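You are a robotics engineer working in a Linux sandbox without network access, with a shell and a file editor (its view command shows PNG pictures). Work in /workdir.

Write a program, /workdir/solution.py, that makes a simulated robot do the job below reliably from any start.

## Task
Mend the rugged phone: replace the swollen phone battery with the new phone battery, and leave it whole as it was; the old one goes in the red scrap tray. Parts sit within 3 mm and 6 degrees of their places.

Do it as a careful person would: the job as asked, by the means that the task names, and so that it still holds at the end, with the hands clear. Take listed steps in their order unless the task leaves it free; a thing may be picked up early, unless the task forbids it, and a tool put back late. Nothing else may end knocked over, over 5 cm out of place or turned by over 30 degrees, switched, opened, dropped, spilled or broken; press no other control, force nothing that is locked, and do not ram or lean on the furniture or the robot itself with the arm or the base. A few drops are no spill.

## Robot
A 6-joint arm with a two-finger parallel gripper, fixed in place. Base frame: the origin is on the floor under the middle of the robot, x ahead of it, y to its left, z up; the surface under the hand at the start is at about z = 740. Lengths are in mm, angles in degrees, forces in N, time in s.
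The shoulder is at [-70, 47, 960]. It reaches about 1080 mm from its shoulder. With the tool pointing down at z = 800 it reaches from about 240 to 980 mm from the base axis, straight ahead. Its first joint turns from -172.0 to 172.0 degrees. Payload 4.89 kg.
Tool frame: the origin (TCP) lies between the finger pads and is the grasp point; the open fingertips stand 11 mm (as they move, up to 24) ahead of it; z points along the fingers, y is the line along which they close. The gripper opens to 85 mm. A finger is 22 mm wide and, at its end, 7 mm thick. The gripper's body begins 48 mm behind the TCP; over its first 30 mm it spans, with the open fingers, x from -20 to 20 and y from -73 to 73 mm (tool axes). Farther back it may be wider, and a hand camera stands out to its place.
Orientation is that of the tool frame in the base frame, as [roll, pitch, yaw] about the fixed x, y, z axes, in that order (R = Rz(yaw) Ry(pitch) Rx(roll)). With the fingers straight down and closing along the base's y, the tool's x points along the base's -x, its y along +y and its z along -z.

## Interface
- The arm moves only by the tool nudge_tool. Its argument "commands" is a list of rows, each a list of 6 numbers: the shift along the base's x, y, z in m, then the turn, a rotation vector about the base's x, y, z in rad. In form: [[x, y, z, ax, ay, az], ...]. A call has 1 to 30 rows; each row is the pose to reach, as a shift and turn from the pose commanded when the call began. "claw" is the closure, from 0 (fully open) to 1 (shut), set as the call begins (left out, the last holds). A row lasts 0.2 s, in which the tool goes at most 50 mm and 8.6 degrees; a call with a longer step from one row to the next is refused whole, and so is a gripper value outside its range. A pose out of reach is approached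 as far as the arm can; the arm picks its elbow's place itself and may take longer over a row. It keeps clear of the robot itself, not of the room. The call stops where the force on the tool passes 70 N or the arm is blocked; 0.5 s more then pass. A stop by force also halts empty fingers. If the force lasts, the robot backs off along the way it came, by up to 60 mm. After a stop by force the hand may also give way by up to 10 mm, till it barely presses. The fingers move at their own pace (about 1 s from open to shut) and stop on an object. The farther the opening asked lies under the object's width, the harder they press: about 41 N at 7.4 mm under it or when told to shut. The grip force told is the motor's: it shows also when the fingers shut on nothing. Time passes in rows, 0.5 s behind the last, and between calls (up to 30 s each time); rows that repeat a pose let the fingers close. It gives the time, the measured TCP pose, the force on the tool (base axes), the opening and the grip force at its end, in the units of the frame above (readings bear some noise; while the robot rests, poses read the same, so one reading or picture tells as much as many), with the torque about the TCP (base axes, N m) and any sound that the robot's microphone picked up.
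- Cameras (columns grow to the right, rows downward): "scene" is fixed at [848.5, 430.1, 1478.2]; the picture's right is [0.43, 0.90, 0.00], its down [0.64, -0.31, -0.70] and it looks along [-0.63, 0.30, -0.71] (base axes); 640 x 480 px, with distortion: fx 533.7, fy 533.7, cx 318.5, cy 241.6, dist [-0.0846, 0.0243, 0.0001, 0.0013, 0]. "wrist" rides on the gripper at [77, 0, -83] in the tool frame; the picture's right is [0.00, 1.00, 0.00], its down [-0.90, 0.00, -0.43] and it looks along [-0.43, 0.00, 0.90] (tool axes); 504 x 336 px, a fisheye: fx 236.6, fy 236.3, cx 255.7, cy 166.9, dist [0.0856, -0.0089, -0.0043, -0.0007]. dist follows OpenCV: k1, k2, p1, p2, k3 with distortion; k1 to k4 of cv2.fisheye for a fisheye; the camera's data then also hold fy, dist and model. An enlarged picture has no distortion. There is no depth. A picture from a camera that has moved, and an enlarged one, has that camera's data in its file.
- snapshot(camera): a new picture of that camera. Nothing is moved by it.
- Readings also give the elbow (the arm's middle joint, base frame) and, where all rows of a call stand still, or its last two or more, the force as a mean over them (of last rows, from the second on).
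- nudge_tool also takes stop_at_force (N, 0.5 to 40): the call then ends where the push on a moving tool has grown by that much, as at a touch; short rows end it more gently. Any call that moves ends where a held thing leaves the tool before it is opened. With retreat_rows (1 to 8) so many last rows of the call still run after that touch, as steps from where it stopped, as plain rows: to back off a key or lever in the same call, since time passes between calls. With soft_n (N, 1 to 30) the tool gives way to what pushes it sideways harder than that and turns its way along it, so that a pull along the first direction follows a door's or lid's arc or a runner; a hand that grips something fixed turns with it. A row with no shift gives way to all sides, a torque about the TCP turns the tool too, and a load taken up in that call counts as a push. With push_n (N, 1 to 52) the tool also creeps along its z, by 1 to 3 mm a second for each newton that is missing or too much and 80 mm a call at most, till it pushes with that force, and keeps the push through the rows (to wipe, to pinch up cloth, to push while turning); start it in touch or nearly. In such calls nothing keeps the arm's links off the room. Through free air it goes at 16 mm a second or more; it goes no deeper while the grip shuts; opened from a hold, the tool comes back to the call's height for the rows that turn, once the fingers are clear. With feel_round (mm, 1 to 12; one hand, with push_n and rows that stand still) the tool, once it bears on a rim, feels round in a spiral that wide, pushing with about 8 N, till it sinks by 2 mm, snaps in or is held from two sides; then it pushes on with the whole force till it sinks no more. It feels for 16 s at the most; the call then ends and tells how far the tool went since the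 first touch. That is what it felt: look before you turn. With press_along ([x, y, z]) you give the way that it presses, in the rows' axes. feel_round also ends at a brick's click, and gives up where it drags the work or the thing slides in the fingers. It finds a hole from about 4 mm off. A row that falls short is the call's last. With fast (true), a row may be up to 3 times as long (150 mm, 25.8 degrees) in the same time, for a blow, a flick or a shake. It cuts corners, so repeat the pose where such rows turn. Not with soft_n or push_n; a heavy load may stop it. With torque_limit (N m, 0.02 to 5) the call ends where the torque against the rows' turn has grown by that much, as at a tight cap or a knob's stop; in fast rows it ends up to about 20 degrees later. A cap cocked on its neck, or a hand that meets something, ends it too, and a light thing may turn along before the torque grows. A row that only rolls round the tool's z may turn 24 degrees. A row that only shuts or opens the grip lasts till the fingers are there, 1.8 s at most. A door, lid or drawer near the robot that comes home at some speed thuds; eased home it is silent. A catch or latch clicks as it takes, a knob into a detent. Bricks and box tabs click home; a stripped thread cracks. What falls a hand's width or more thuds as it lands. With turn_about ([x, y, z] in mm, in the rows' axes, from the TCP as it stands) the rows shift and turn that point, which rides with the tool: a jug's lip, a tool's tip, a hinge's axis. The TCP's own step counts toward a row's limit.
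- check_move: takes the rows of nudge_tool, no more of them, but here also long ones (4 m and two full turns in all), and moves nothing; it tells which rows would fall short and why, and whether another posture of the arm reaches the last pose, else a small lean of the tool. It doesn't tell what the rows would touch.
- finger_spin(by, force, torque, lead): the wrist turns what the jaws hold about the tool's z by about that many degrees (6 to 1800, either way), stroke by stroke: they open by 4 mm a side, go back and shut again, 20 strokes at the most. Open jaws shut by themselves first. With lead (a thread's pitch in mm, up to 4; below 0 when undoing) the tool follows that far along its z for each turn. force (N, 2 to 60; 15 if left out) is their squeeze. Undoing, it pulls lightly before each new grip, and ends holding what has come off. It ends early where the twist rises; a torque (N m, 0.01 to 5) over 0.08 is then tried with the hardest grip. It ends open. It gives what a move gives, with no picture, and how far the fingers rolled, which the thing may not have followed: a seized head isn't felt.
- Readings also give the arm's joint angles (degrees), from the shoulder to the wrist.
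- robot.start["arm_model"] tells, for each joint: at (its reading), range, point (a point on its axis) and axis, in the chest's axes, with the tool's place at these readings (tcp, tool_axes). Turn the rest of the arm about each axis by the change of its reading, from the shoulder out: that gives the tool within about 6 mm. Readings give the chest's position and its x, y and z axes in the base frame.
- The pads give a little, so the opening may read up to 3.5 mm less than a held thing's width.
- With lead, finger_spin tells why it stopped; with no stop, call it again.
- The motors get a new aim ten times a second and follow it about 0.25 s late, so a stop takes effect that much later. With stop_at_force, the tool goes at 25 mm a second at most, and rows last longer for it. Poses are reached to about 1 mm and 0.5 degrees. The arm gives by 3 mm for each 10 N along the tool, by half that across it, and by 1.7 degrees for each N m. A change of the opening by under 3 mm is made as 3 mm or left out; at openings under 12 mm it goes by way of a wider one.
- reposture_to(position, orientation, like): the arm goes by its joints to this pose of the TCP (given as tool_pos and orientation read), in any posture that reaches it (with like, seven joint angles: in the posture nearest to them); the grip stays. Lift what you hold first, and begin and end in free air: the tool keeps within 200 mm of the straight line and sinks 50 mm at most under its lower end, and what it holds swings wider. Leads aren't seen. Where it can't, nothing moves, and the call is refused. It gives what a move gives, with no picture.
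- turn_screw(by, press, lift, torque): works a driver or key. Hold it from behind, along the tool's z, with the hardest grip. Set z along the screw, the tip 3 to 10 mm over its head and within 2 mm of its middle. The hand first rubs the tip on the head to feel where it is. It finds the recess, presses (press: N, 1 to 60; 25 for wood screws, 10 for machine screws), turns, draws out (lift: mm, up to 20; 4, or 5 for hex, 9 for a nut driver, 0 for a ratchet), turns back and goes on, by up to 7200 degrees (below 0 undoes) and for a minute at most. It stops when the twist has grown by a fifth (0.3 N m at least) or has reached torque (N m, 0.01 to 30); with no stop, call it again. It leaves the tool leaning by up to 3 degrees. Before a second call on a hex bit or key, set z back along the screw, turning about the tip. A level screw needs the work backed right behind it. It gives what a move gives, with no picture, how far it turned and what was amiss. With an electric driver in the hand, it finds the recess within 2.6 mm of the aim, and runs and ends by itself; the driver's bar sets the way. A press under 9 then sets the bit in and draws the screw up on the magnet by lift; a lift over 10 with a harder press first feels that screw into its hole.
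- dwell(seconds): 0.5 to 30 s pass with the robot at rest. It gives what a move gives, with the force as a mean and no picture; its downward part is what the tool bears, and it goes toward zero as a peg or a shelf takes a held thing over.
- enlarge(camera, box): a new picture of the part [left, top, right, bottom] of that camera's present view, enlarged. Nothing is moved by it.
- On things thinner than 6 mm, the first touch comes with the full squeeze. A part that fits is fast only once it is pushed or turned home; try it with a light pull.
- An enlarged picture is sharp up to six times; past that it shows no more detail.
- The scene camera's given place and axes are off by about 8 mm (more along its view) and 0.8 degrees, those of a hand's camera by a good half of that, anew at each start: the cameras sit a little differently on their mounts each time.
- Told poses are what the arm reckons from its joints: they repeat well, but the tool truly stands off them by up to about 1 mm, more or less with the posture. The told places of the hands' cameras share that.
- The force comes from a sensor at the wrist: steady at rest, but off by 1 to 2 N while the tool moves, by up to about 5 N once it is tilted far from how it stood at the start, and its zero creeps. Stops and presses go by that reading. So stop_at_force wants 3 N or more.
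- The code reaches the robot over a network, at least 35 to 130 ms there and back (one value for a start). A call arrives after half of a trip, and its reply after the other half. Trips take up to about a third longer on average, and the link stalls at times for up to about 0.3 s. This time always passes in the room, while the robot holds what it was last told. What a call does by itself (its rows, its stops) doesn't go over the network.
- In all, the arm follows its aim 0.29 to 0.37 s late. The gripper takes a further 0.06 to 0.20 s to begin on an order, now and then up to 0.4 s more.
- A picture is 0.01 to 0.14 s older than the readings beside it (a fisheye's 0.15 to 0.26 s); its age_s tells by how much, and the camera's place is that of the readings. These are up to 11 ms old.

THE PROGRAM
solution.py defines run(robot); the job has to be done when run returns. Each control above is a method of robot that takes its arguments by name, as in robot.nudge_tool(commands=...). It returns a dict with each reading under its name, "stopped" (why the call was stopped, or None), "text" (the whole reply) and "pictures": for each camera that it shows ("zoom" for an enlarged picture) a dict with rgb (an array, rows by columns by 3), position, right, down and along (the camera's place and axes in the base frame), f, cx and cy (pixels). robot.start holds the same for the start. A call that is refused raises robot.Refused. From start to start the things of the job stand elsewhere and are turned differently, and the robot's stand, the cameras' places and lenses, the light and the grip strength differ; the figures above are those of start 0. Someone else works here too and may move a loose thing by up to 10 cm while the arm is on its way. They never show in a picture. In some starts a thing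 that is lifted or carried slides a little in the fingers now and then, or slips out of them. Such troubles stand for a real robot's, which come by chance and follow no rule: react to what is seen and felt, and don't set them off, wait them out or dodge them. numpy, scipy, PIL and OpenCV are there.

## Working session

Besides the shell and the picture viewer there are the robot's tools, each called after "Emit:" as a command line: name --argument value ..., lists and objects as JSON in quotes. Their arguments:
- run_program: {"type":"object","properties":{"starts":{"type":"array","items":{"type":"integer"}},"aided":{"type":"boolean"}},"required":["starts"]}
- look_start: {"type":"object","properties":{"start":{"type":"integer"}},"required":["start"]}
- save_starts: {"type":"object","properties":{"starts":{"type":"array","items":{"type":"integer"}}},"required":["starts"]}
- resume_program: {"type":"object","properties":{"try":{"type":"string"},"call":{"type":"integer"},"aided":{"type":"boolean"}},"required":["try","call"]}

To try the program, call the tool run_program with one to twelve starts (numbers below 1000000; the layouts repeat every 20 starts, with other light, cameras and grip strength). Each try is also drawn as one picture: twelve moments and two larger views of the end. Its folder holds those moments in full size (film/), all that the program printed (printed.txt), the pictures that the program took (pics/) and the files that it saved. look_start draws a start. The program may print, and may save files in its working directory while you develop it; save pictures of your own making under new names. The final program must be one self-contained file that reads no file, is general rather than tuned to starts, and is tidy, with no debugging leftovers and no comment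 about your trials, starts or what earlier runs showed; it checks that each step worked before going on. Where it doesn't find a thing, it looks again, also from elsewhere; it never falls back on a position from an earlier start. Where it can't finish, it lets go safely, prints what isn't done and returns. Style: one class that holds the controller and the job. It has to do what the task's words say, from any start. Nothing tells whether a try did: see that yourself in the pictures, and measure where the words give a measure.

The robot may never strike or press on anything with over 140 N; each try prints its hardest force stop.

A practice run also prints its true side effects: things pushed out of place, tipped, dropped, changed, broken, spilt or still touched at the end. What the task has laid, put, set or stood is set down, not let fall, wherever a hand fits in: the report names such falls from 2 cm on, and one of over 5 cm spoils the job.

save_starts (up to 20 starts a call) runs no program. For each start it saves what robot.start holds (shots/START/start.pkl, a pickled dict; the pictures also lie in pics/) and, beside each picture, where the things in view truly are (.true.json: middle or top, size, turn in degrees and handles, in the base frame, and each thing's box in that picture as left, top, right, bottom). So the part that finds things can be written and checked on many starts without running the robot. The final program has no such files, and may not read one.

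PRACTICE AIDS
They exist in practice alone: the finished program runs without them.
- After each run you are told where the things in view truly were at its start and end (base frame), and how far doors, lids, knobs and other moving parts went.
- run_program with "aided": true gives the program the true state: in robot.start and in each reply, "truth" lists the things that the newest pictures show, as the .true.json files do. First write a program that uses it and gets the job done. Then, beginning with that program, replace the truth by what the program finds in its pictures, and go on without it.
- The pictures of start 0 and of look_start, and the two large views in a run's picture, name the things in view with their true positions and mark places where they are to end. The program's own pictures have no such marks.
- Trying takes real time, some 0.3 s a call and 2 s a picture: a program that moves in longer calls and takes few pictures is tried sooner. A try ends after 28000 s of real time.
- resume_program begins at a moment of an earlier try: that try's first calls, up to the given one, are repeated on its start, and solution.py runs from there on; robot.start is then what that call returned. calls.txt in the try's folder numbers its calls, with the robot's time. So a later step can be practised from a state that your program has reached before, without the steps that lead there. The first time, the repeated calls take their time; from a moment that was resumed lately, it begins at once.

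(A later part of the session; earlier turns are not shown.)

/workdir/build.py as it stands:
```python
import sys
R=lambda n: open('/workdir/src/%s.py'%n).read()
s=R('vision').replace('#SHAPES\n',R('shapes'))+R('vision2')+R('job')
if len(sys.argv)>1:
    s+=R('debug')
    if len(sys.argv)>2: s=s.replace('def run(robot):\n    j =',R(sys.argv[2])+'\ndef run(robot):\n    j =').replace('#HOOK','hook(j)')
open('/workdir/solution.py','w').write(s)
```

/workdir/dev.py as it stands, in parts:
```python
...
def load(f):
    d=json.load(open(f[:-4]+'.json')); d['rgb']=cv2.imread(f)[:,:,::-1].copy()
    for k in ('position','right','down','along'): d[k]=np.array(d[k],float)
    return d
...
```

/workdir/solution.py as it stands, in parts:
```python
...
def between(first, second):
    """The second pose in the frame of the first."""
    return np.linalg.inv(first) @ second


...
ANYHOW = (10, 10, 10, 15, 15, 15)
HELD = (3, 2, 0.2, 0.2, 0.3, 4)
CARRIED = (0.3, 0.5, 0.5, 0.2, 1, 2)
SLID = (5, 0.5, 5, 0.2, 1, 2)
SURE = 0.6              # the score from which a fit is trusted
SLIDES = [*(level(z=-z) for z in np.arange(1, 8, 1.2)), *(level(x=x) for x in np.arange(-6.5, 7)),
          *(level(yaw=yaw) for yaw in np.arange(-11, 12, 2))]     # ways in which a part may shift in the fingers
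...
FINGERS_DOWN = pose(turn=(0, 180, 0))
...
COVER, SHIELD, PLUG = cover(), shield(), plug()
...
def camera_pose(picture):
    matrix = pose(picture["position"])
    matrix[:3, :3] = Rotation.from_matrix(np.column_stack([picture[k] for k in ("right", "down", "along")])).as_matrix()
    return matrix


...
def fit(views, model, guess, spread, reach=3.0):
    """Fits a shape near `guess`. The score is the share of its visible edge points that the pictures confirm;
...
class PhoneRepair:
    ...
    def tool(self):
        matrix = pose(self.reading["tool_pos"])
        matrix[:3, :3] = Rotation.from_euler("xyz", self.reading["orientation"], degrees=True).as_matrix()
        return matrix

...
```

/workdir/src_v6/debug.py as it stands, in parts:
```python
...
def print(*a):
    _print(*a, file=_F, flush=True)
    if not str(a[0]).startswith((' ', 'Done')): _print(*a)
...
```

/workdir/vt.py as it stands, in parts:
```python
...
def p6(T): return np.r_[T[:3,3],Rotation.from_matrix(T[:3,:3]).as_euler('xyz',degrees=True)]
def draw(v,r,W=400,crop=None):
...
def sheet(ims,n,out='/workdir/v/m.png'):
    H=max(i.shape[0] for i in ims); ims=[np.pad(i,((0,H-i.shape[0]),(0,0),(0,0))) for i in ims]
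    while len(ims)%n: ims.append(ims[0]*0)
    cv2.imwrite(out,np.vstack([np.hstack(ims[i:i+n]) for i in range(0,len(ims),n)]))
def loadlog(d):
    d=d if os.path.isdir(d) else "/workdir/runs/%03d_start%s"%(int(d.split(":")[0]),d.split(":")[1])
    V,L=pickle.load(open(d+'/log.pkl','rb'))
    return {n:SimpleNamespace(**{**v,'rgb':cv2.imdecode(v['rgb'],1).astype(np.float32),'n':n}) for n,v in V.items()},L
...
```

View /workdir/v/m2.png

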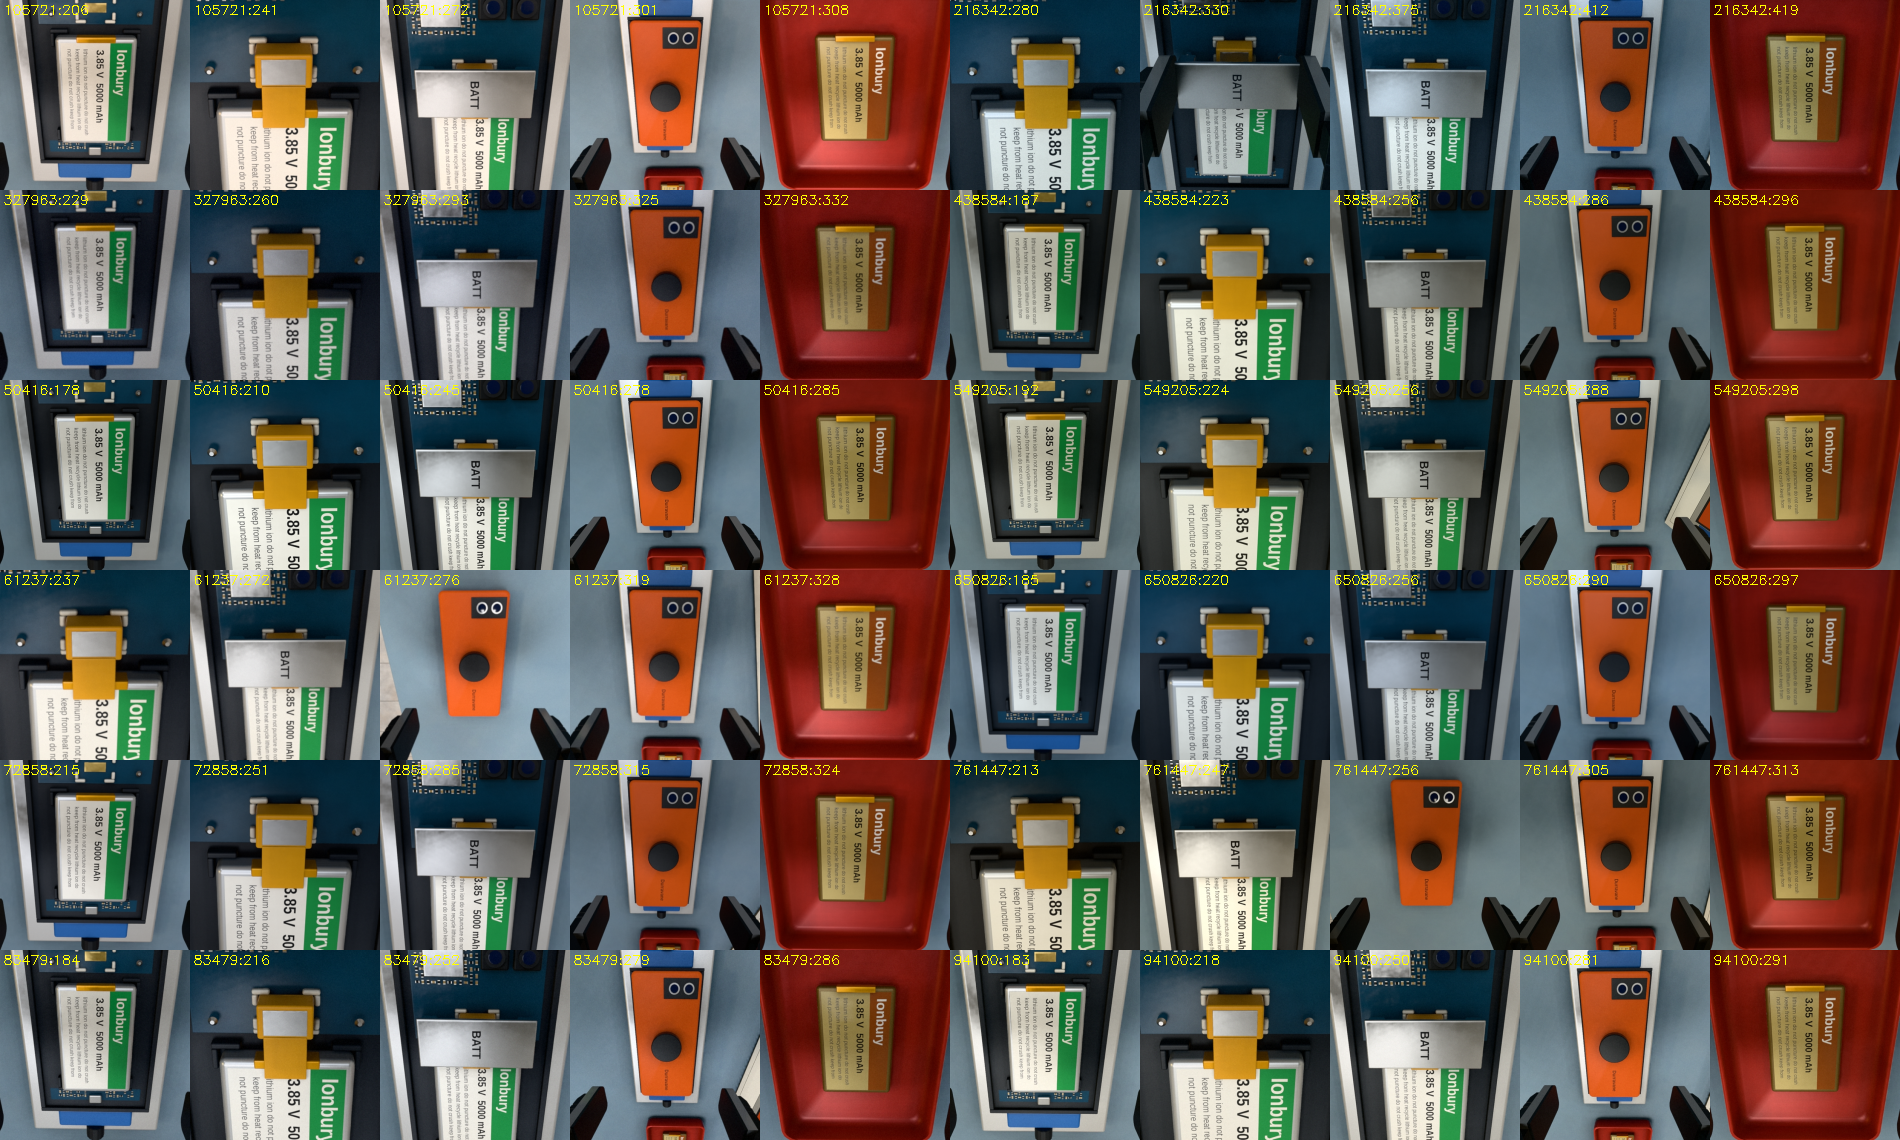

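View /workdir/v/m3.png

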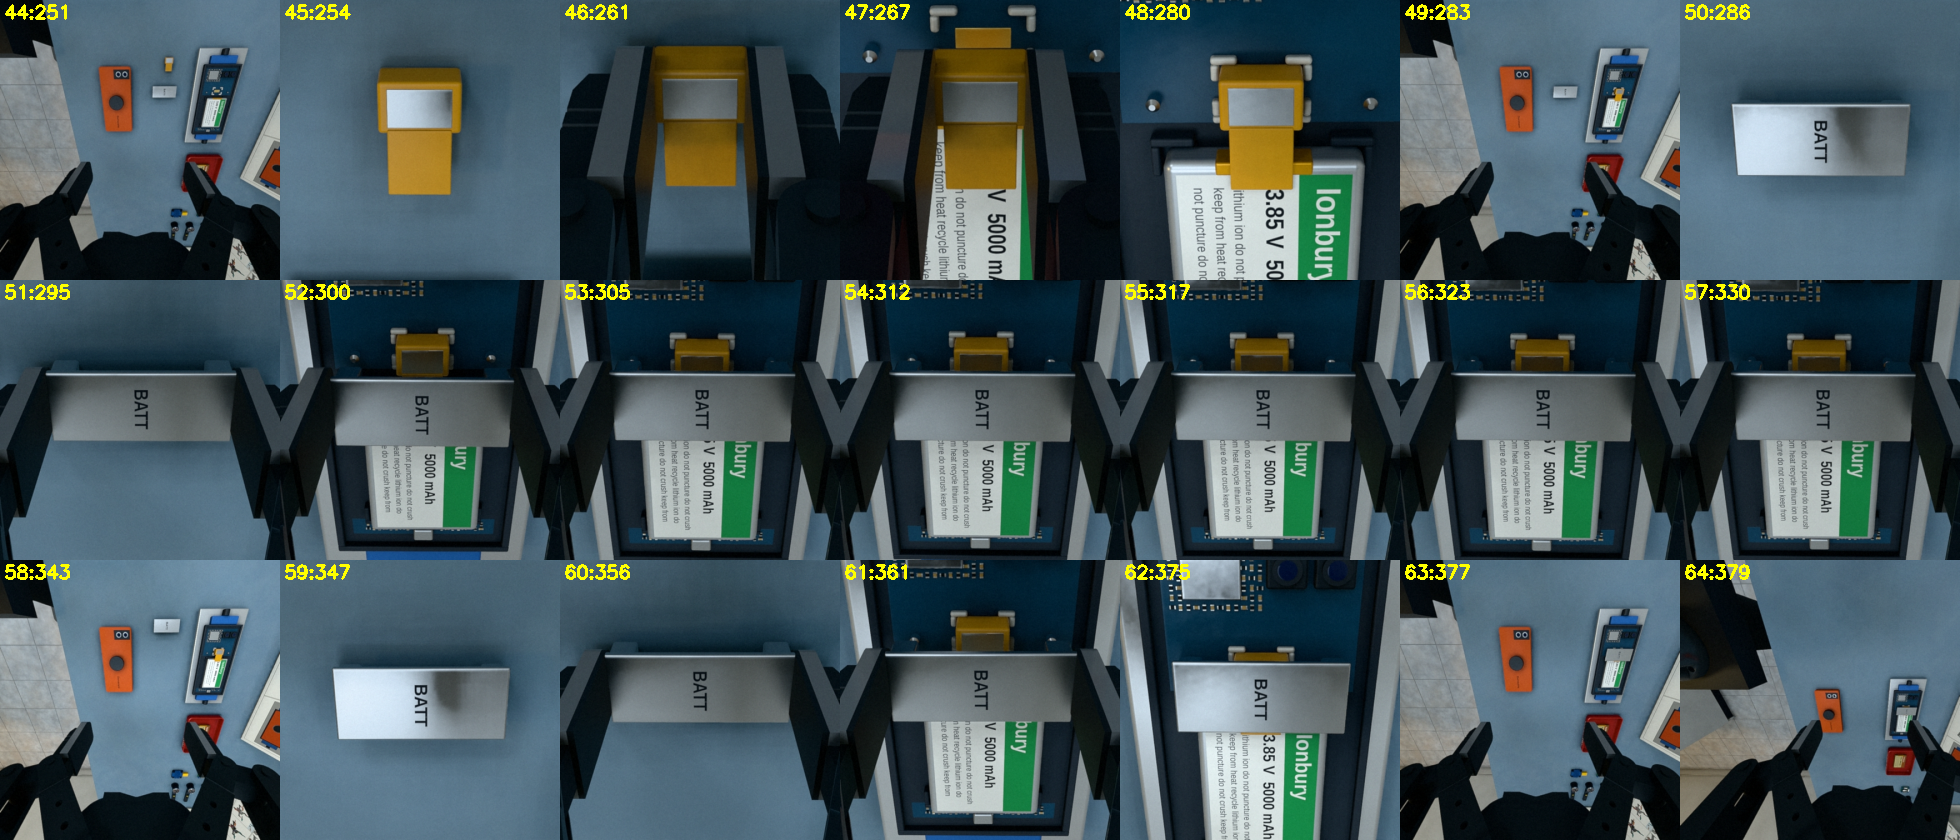

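```bash
cd /workdir && python3 build.py d
```

```text
(no output)
```

Emit:
run_program --starts '[216342]' --aided true

```text
start 216342: the program ran to its end; ended at 479 s after 313 calls; force stops 0; side effects: none; picture: runs/037_start216342/film.png
truly, at the start (base frame, mm): new phone battery middle [266.0, 631.0, 744.0], turned 173.0 degrees; phone back cover middle [260.0, 545.0, 776.0], turned 0.0 degrees; red scrap tray top [485.0, 560.0, 744.0], turned 0.0 degrees; leaflet middle [301.0, 802.0, 873.0], turned -2.0 degrees; scrap tray middle [485.0, 560.0, 751.0], turned 0.0 degrees
truly, at the end (base frame, mm): phone back cover middle [260.0, 545.0, 776.0], turned 0.0 degrees; swollen phone battery middle [485.0, 560.0, 748.0], turned 0.0 degrees; red scrap tray top [485.0, 560.0, 744.0], turned 0.0 degrees; scrap tray middle [485.0, 560.0, 751.0], turned 0.0 degrees; speed controller middle [685.0, 520.0, 744.0], turned 0.0 degrees; flight controller middle [685.0, 610.0, 744.0], turned 0.0 degrees; drone camera middle [685.0, 682.0, 752.0], turned 0.0 degrees; leaflet middle [301.0, 802.0, 873.0], turned -2.0 degrees; motor arm middle [806.0, 570.0, 757.0], turned 178.0 degrees; motor arm middle [806.0, 511.0, 757.0], turned -178.0 degrees; motor arm middle [806.0, 635.0, 757.0], turned -179.0 degrees; motor arm middle [806.0, 695.0, 757.0], turned 179.0 degrees
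Trying again: the new battery slipped out of the fingers.
```

```bash
cd /workdir && cp clean_v6.py solution.py; grep -E "GRIP connector shield|HEIGHT|Trying|fit connector shield marks pic \[[0-9]+\] (5|0.2) " runs/037_start216342/log.txt | cut -c1-170
```

```text
Trying again: the new battery slipped out of the fingers.
  HEIGHT -0.43 [-0.02, 0.17, -0.43, 0.18, -0.11, -0.32]
  HEIGHT 0.99 [-0.02, 0.4, 0.99, -0.2, -0.19, 0.07]
      fit connector shield marks pic [51] 0.2 score 0.85 [-23.36, -119.82, -21.98, 0.01, -0.09, 0.04]
  GRIP connector shield [1.67, -0.08, -24.57, -0.09, -0.59, -0.07]
  GRIP connector shield [1.7, -0.09, -24.49, -0.09, -1.0, -0.03]
  HEIGHT 1.38 [0.05, 0.2, 1.38, 0.31, 0.3, 0.18]
  HEIGHT 0.97 [0.09, -0.19, 0.97, -0.0, -0.16, -0.09]
```

```bash
cd /workdir && cmp solution.py clean_v6.py && cat > t30.py <<'E'
from vt import *
V,L=loadlog('37:216342'); e=[e for e in L if e['ns']==[51]][0]; v0=V[51]; mount=e['mount']; phone=e['phone']
lens=between(v0.tool,v0.told); in_hand=between(v0.tool,e['place']); ims=[]
print('told',p6(lens))
def view(n):
    j=json.load(open('runs/036_start216342/pics/%03d_zoom.json'%n)); told=camera_pose(j)
    return SimpleNamespace(rgb=cv2.imread('runs/036_start216342/pics/%03d_zoom.png'%n)[:,:,::-1].astype(np.float32),f=j['f'],centre=np.array([j['cx'],j['cy']]),opening=56.8,camera=told@mount,tool=told@np.linalg.inv(lens))
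for n in (295,300,305,312,317,323,330,356,361):
    v=view(n); ex=v.tool@in_hand; views=[v]
    found=fit(views,SHIELD.marks,ex,*((HELD,3) if n in(295,356) else (CARRIED,1.5))); s0=found.score
    S=[fit(views,SHIELD.marks,ex@s,CARRIED,1.5) for s in SLIDES]; slid=max(S,key=lambda r:r.score)
    if slid.score>found.score+.15: found=fit(views,SHIELD.marks,slid.place,SLID,1.5)
    free=fit(views,SHIELD.marks,slid.place,ANYHOW,1.5)
    print(n,'first %.2f slid %.2f'%(s0,slid.score),'final %.2f'%found.score,p6(FINGERS_DOWN@between(v.tool,found.place)),'free %.2f'%free.score,p6(FINGERS_DOWN@between(v.tool,free.place)),'tool',p6(between(phone,v.tool))[:3])
    if n==300: print(np.round([s.score for s in S],2))
    if found.score>SURE: in_hand=between(v.tool,found.place)
    if n==330: in_hand=between(v0.tool,e['place'])
    if n in (295,300,305,361): ims.append(draw(v,found,800)[200:560])
sheet(ims,2)
E
python3 t30.py
```

```text
told [ 76.19   0.75 -83.11 -25.52  -0.04  89.97]
295 first 0.84 slid 0.85 final 0.84 [  1.57  -0.32 -24.61  -0.09  -0.47  -0.02] free 0.95 [  3.02   0.13 -26.31  -0.01  -1.15   0.03] tool [ -26.34 -119.72    3.57]
300 first 0.13 slid 0.74 final 0.80 [  4.36  -0.66 -25.19  -0.07  -1.02  -0.36] free 0.85 [  6.39  -0.01 -27.31   0.56  -2.66   0.09] tool [-22.65  -0.29  39.69]
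[0.13 0.25 0.28 0.1  0.1  0.11 0.15 0.15 0.14 0.19 0.15 0.17 0.1  0.3  0.71 0.74 0.42 0.16 0.18 0.17 0.17 0.19 0.27 0.24 0.25 0.13 0.25 0.24 0.28 0.29 0.22 0.18]
305 first 0.78 slid 0.80 final 0.78 [  4.37  -0.65 -25.16  -0.06  -1.06  -0.34] free 0.88 [  6.78   0.12 -27.67   0.45  -2.99   0.06] tool [-24.91  -0.26  37.1 ]
312 first 0.76 slid 0.80 final 0.76 [  4.37  -0.64 -25.16  -0.06  -1.06  -0.31] free 0.89 [  6.67   0.11 -27.57   0.5   -2.88   0.08] tool [-24.62   0.2   37.79]
317 first 0.79 slid 0.80 final 0.79 [  4.36  -0.65 -25.18  -0.05  -1.08  -0.32] free 0.87 [  6.65   0.1  -27.6    0.58  -2.8    0.13] tool [-24.64   0.36  37.55]
323 first 0.79 slid 0.80 final 0.79 [  4.36  -0.64 -25.2   -0.04  -1.07  -0.36] free 0.90 [  6.73   0.16 -27.68   0.67  -2.91   0.18] tool [-24.93   0.33  37.06]
330 first 0.78 slid 0.80 final 0.78 [  4.36  -0.65 -25.2   -0.04  -1.06  -0.36] free 0.87 [  6.79   0.14 -27.75   0.62  -2.92   0.12] tool [-25.07   1.42  37.67]
356 first 0.85 slid 0.86 final 0.85 [  1.43  -0.28 -24.62  -0.09  -0.45   0.04] free 0.96 [  2.64   0.13 -26.11   0.06  -0.78   0.09] tool [ -82.13 -120.61    3.51]
361 first 0.80 slid 0.83 final 0.80 [  1.42  -0.25 -24.69  -0.09  -0.2    0.15] free 0.89 [  2.64   0.14 -26.05   0.1   -1.03   0.32] tool [-23.35  -0.67  39.73]
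```

View /workdir/v/m.png

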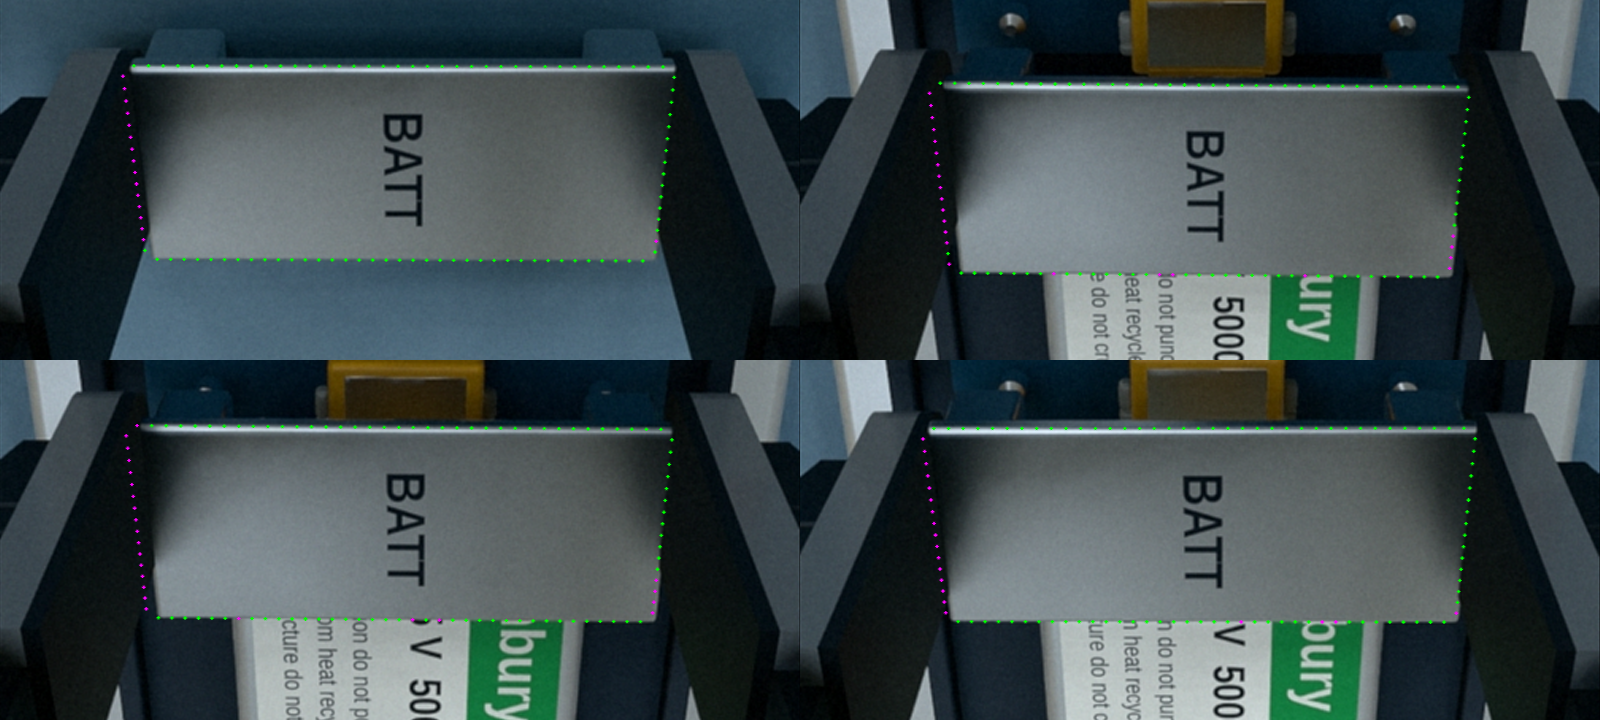

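```bash
cd /workdir && cmp solution.py clean_v6.py && echo same && python3 -m py_compile solution.py && echo compiles && wc -l solution.py && grep -nE "open\(|truth|pickle|imwrite|imread|\.save\(|np\.load|start [0-9]|TODO|DEBUG" solution.py; grep -nE "^class |^def |^import |^from " solution.py; sed -n 1,40p solution.py
```

```text
same
compiles
1194 solution.py
8:import functools
9:import itertools
10:from types import SimpleNamespace
12:import cv2
13:import numpy as np
14:from scipy.spatial.transform import Rotation
21:def pose(position=(0, 0, 0), turn=(0, 0, 0)):
29:def level(x=0.0, y=0.0, z=0.0, yaw=0.0):
33:def turn_of(matrix):
37:def yaw_of(matrix):
41:def tilt_of(matrix):
45:def between(first, second):
50:def apply(matrix, points):
54:def wrap(angle):
58:def unit(vectors):
62:def swing(start, end):
68:def grid(*axes):
85:def line(start, end, z, colour, gap, radius=0.0):
94:def box(x0, x1, y0, y1, z, colour, gap, radius=0.0, corner=0.5, sides="SENW"):
100:def ring(x, y, r, z, colour, count, radius=0.0):
106:def moved(edges, frame):
111:def silhouette(block, colour, gap, radius):
123:def shape(*tables, blocks=()):
128:def showing(model, eye):
161:class Setback(Exception):
165:class Failure(Exception):
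169:def describe(name, blocks, marks=None, **traits):
193:def hold(axis, block, cost=0.0, squeeze=85.0, tilts=(0, 180)):
202:def walls(x, y, thickness, top):
207:def cover():
215:def shield():
232:def plug():
247:def battery(name, stripe, label_height):
266:def gap_to(thing, place, points):
272:def distance_to(blocks, place, points):
289:def closure(opening):
293:def fingertip(opening):
299:def finger_points(width):
307:def grip_on(part, pinch, tool, place):
311:def grasps(part, place):
327:def lean_of(tool):
331:def stances(grip, tool):
347:def lowest(place, points):
351:def standing(grip, tool, spot):
363:def camera_pose(picture):
369:def project(view, points):
374:def in_sight(view, points):
390:def sample(view, points, blur):
397:def pixel_size(view, point):
401:def plan(view, frame, half, cell):
408:def edge_hits(view, model, place, reach):
436:def misses(sightings, place):
442:def robust_fit(errors, weight, start, spread, scale):
453:def fit(views, model, guess, spread, reach=3.0):
476:def candidates(view, model, frame, half, cell, stances, count):
524:def lettering_match(view, thing, place):
536:def likeness(view, thing, place):
546:def identify(views, thing, model, guess, spread, reach=3.0):
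557:def level_fits(view, thing, frame, half):
565:def fallen_fits(views, thing, centre, half, room):
598:def adjust(sightings, guess, height_spread):
614:def bare_table(view, frame, half, cell):
626:class PhoneRepair:
1193:def run(robot):
"""Replaces the swollen battery of a rugged phone.

The back cover, the connector shield and the battery connector come off and are parked on bare table. The swollen
battery goes into the scrap tray, the new one into the phone, and the parts go back in reverse order. Things are
found by fitting their edges to the hand camera's pictures. Each step is repeated till a look shows it done, and a
part that has been moved or has slipped out of the fingers is searched for, stood upright and taken again.
"""
import functools
import itertools
from types import SimpleNamespace

import cv2
import numpy as np
from scipy.spatial.transform import Rotation

# ---------------------------------------------------------------------------------------------
# Poses are 4 x 4 matrices; lengths are in mm and angles in degrees.
# ---------------------------------------------------------------------------------------------


def pose(position=(0, 0, 0), turn=(0, 0, 0)):
    """The pose with this position and rotation vector."""
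    matrix = np.eye(4)
    matrix[:3, :3] = Rotation.from_rotvec(turn, degrees=True).as_matrix()
    matrix[:3, 3] = position
    return matrix


def level(x=0.0, y=0.0, z=0.0, yaw=0.0):
    return pose((x, y, z), (0, 0, yaw))


def turn_of(matrix):
    return Rotation.from_matrix(matrix[:3, :3]).as_rotvec(degrees=True)


def yaw_of(matrix):
    return np.degrees(np.arctan2(matrix[1, 0], matrix[0, 0]))
```

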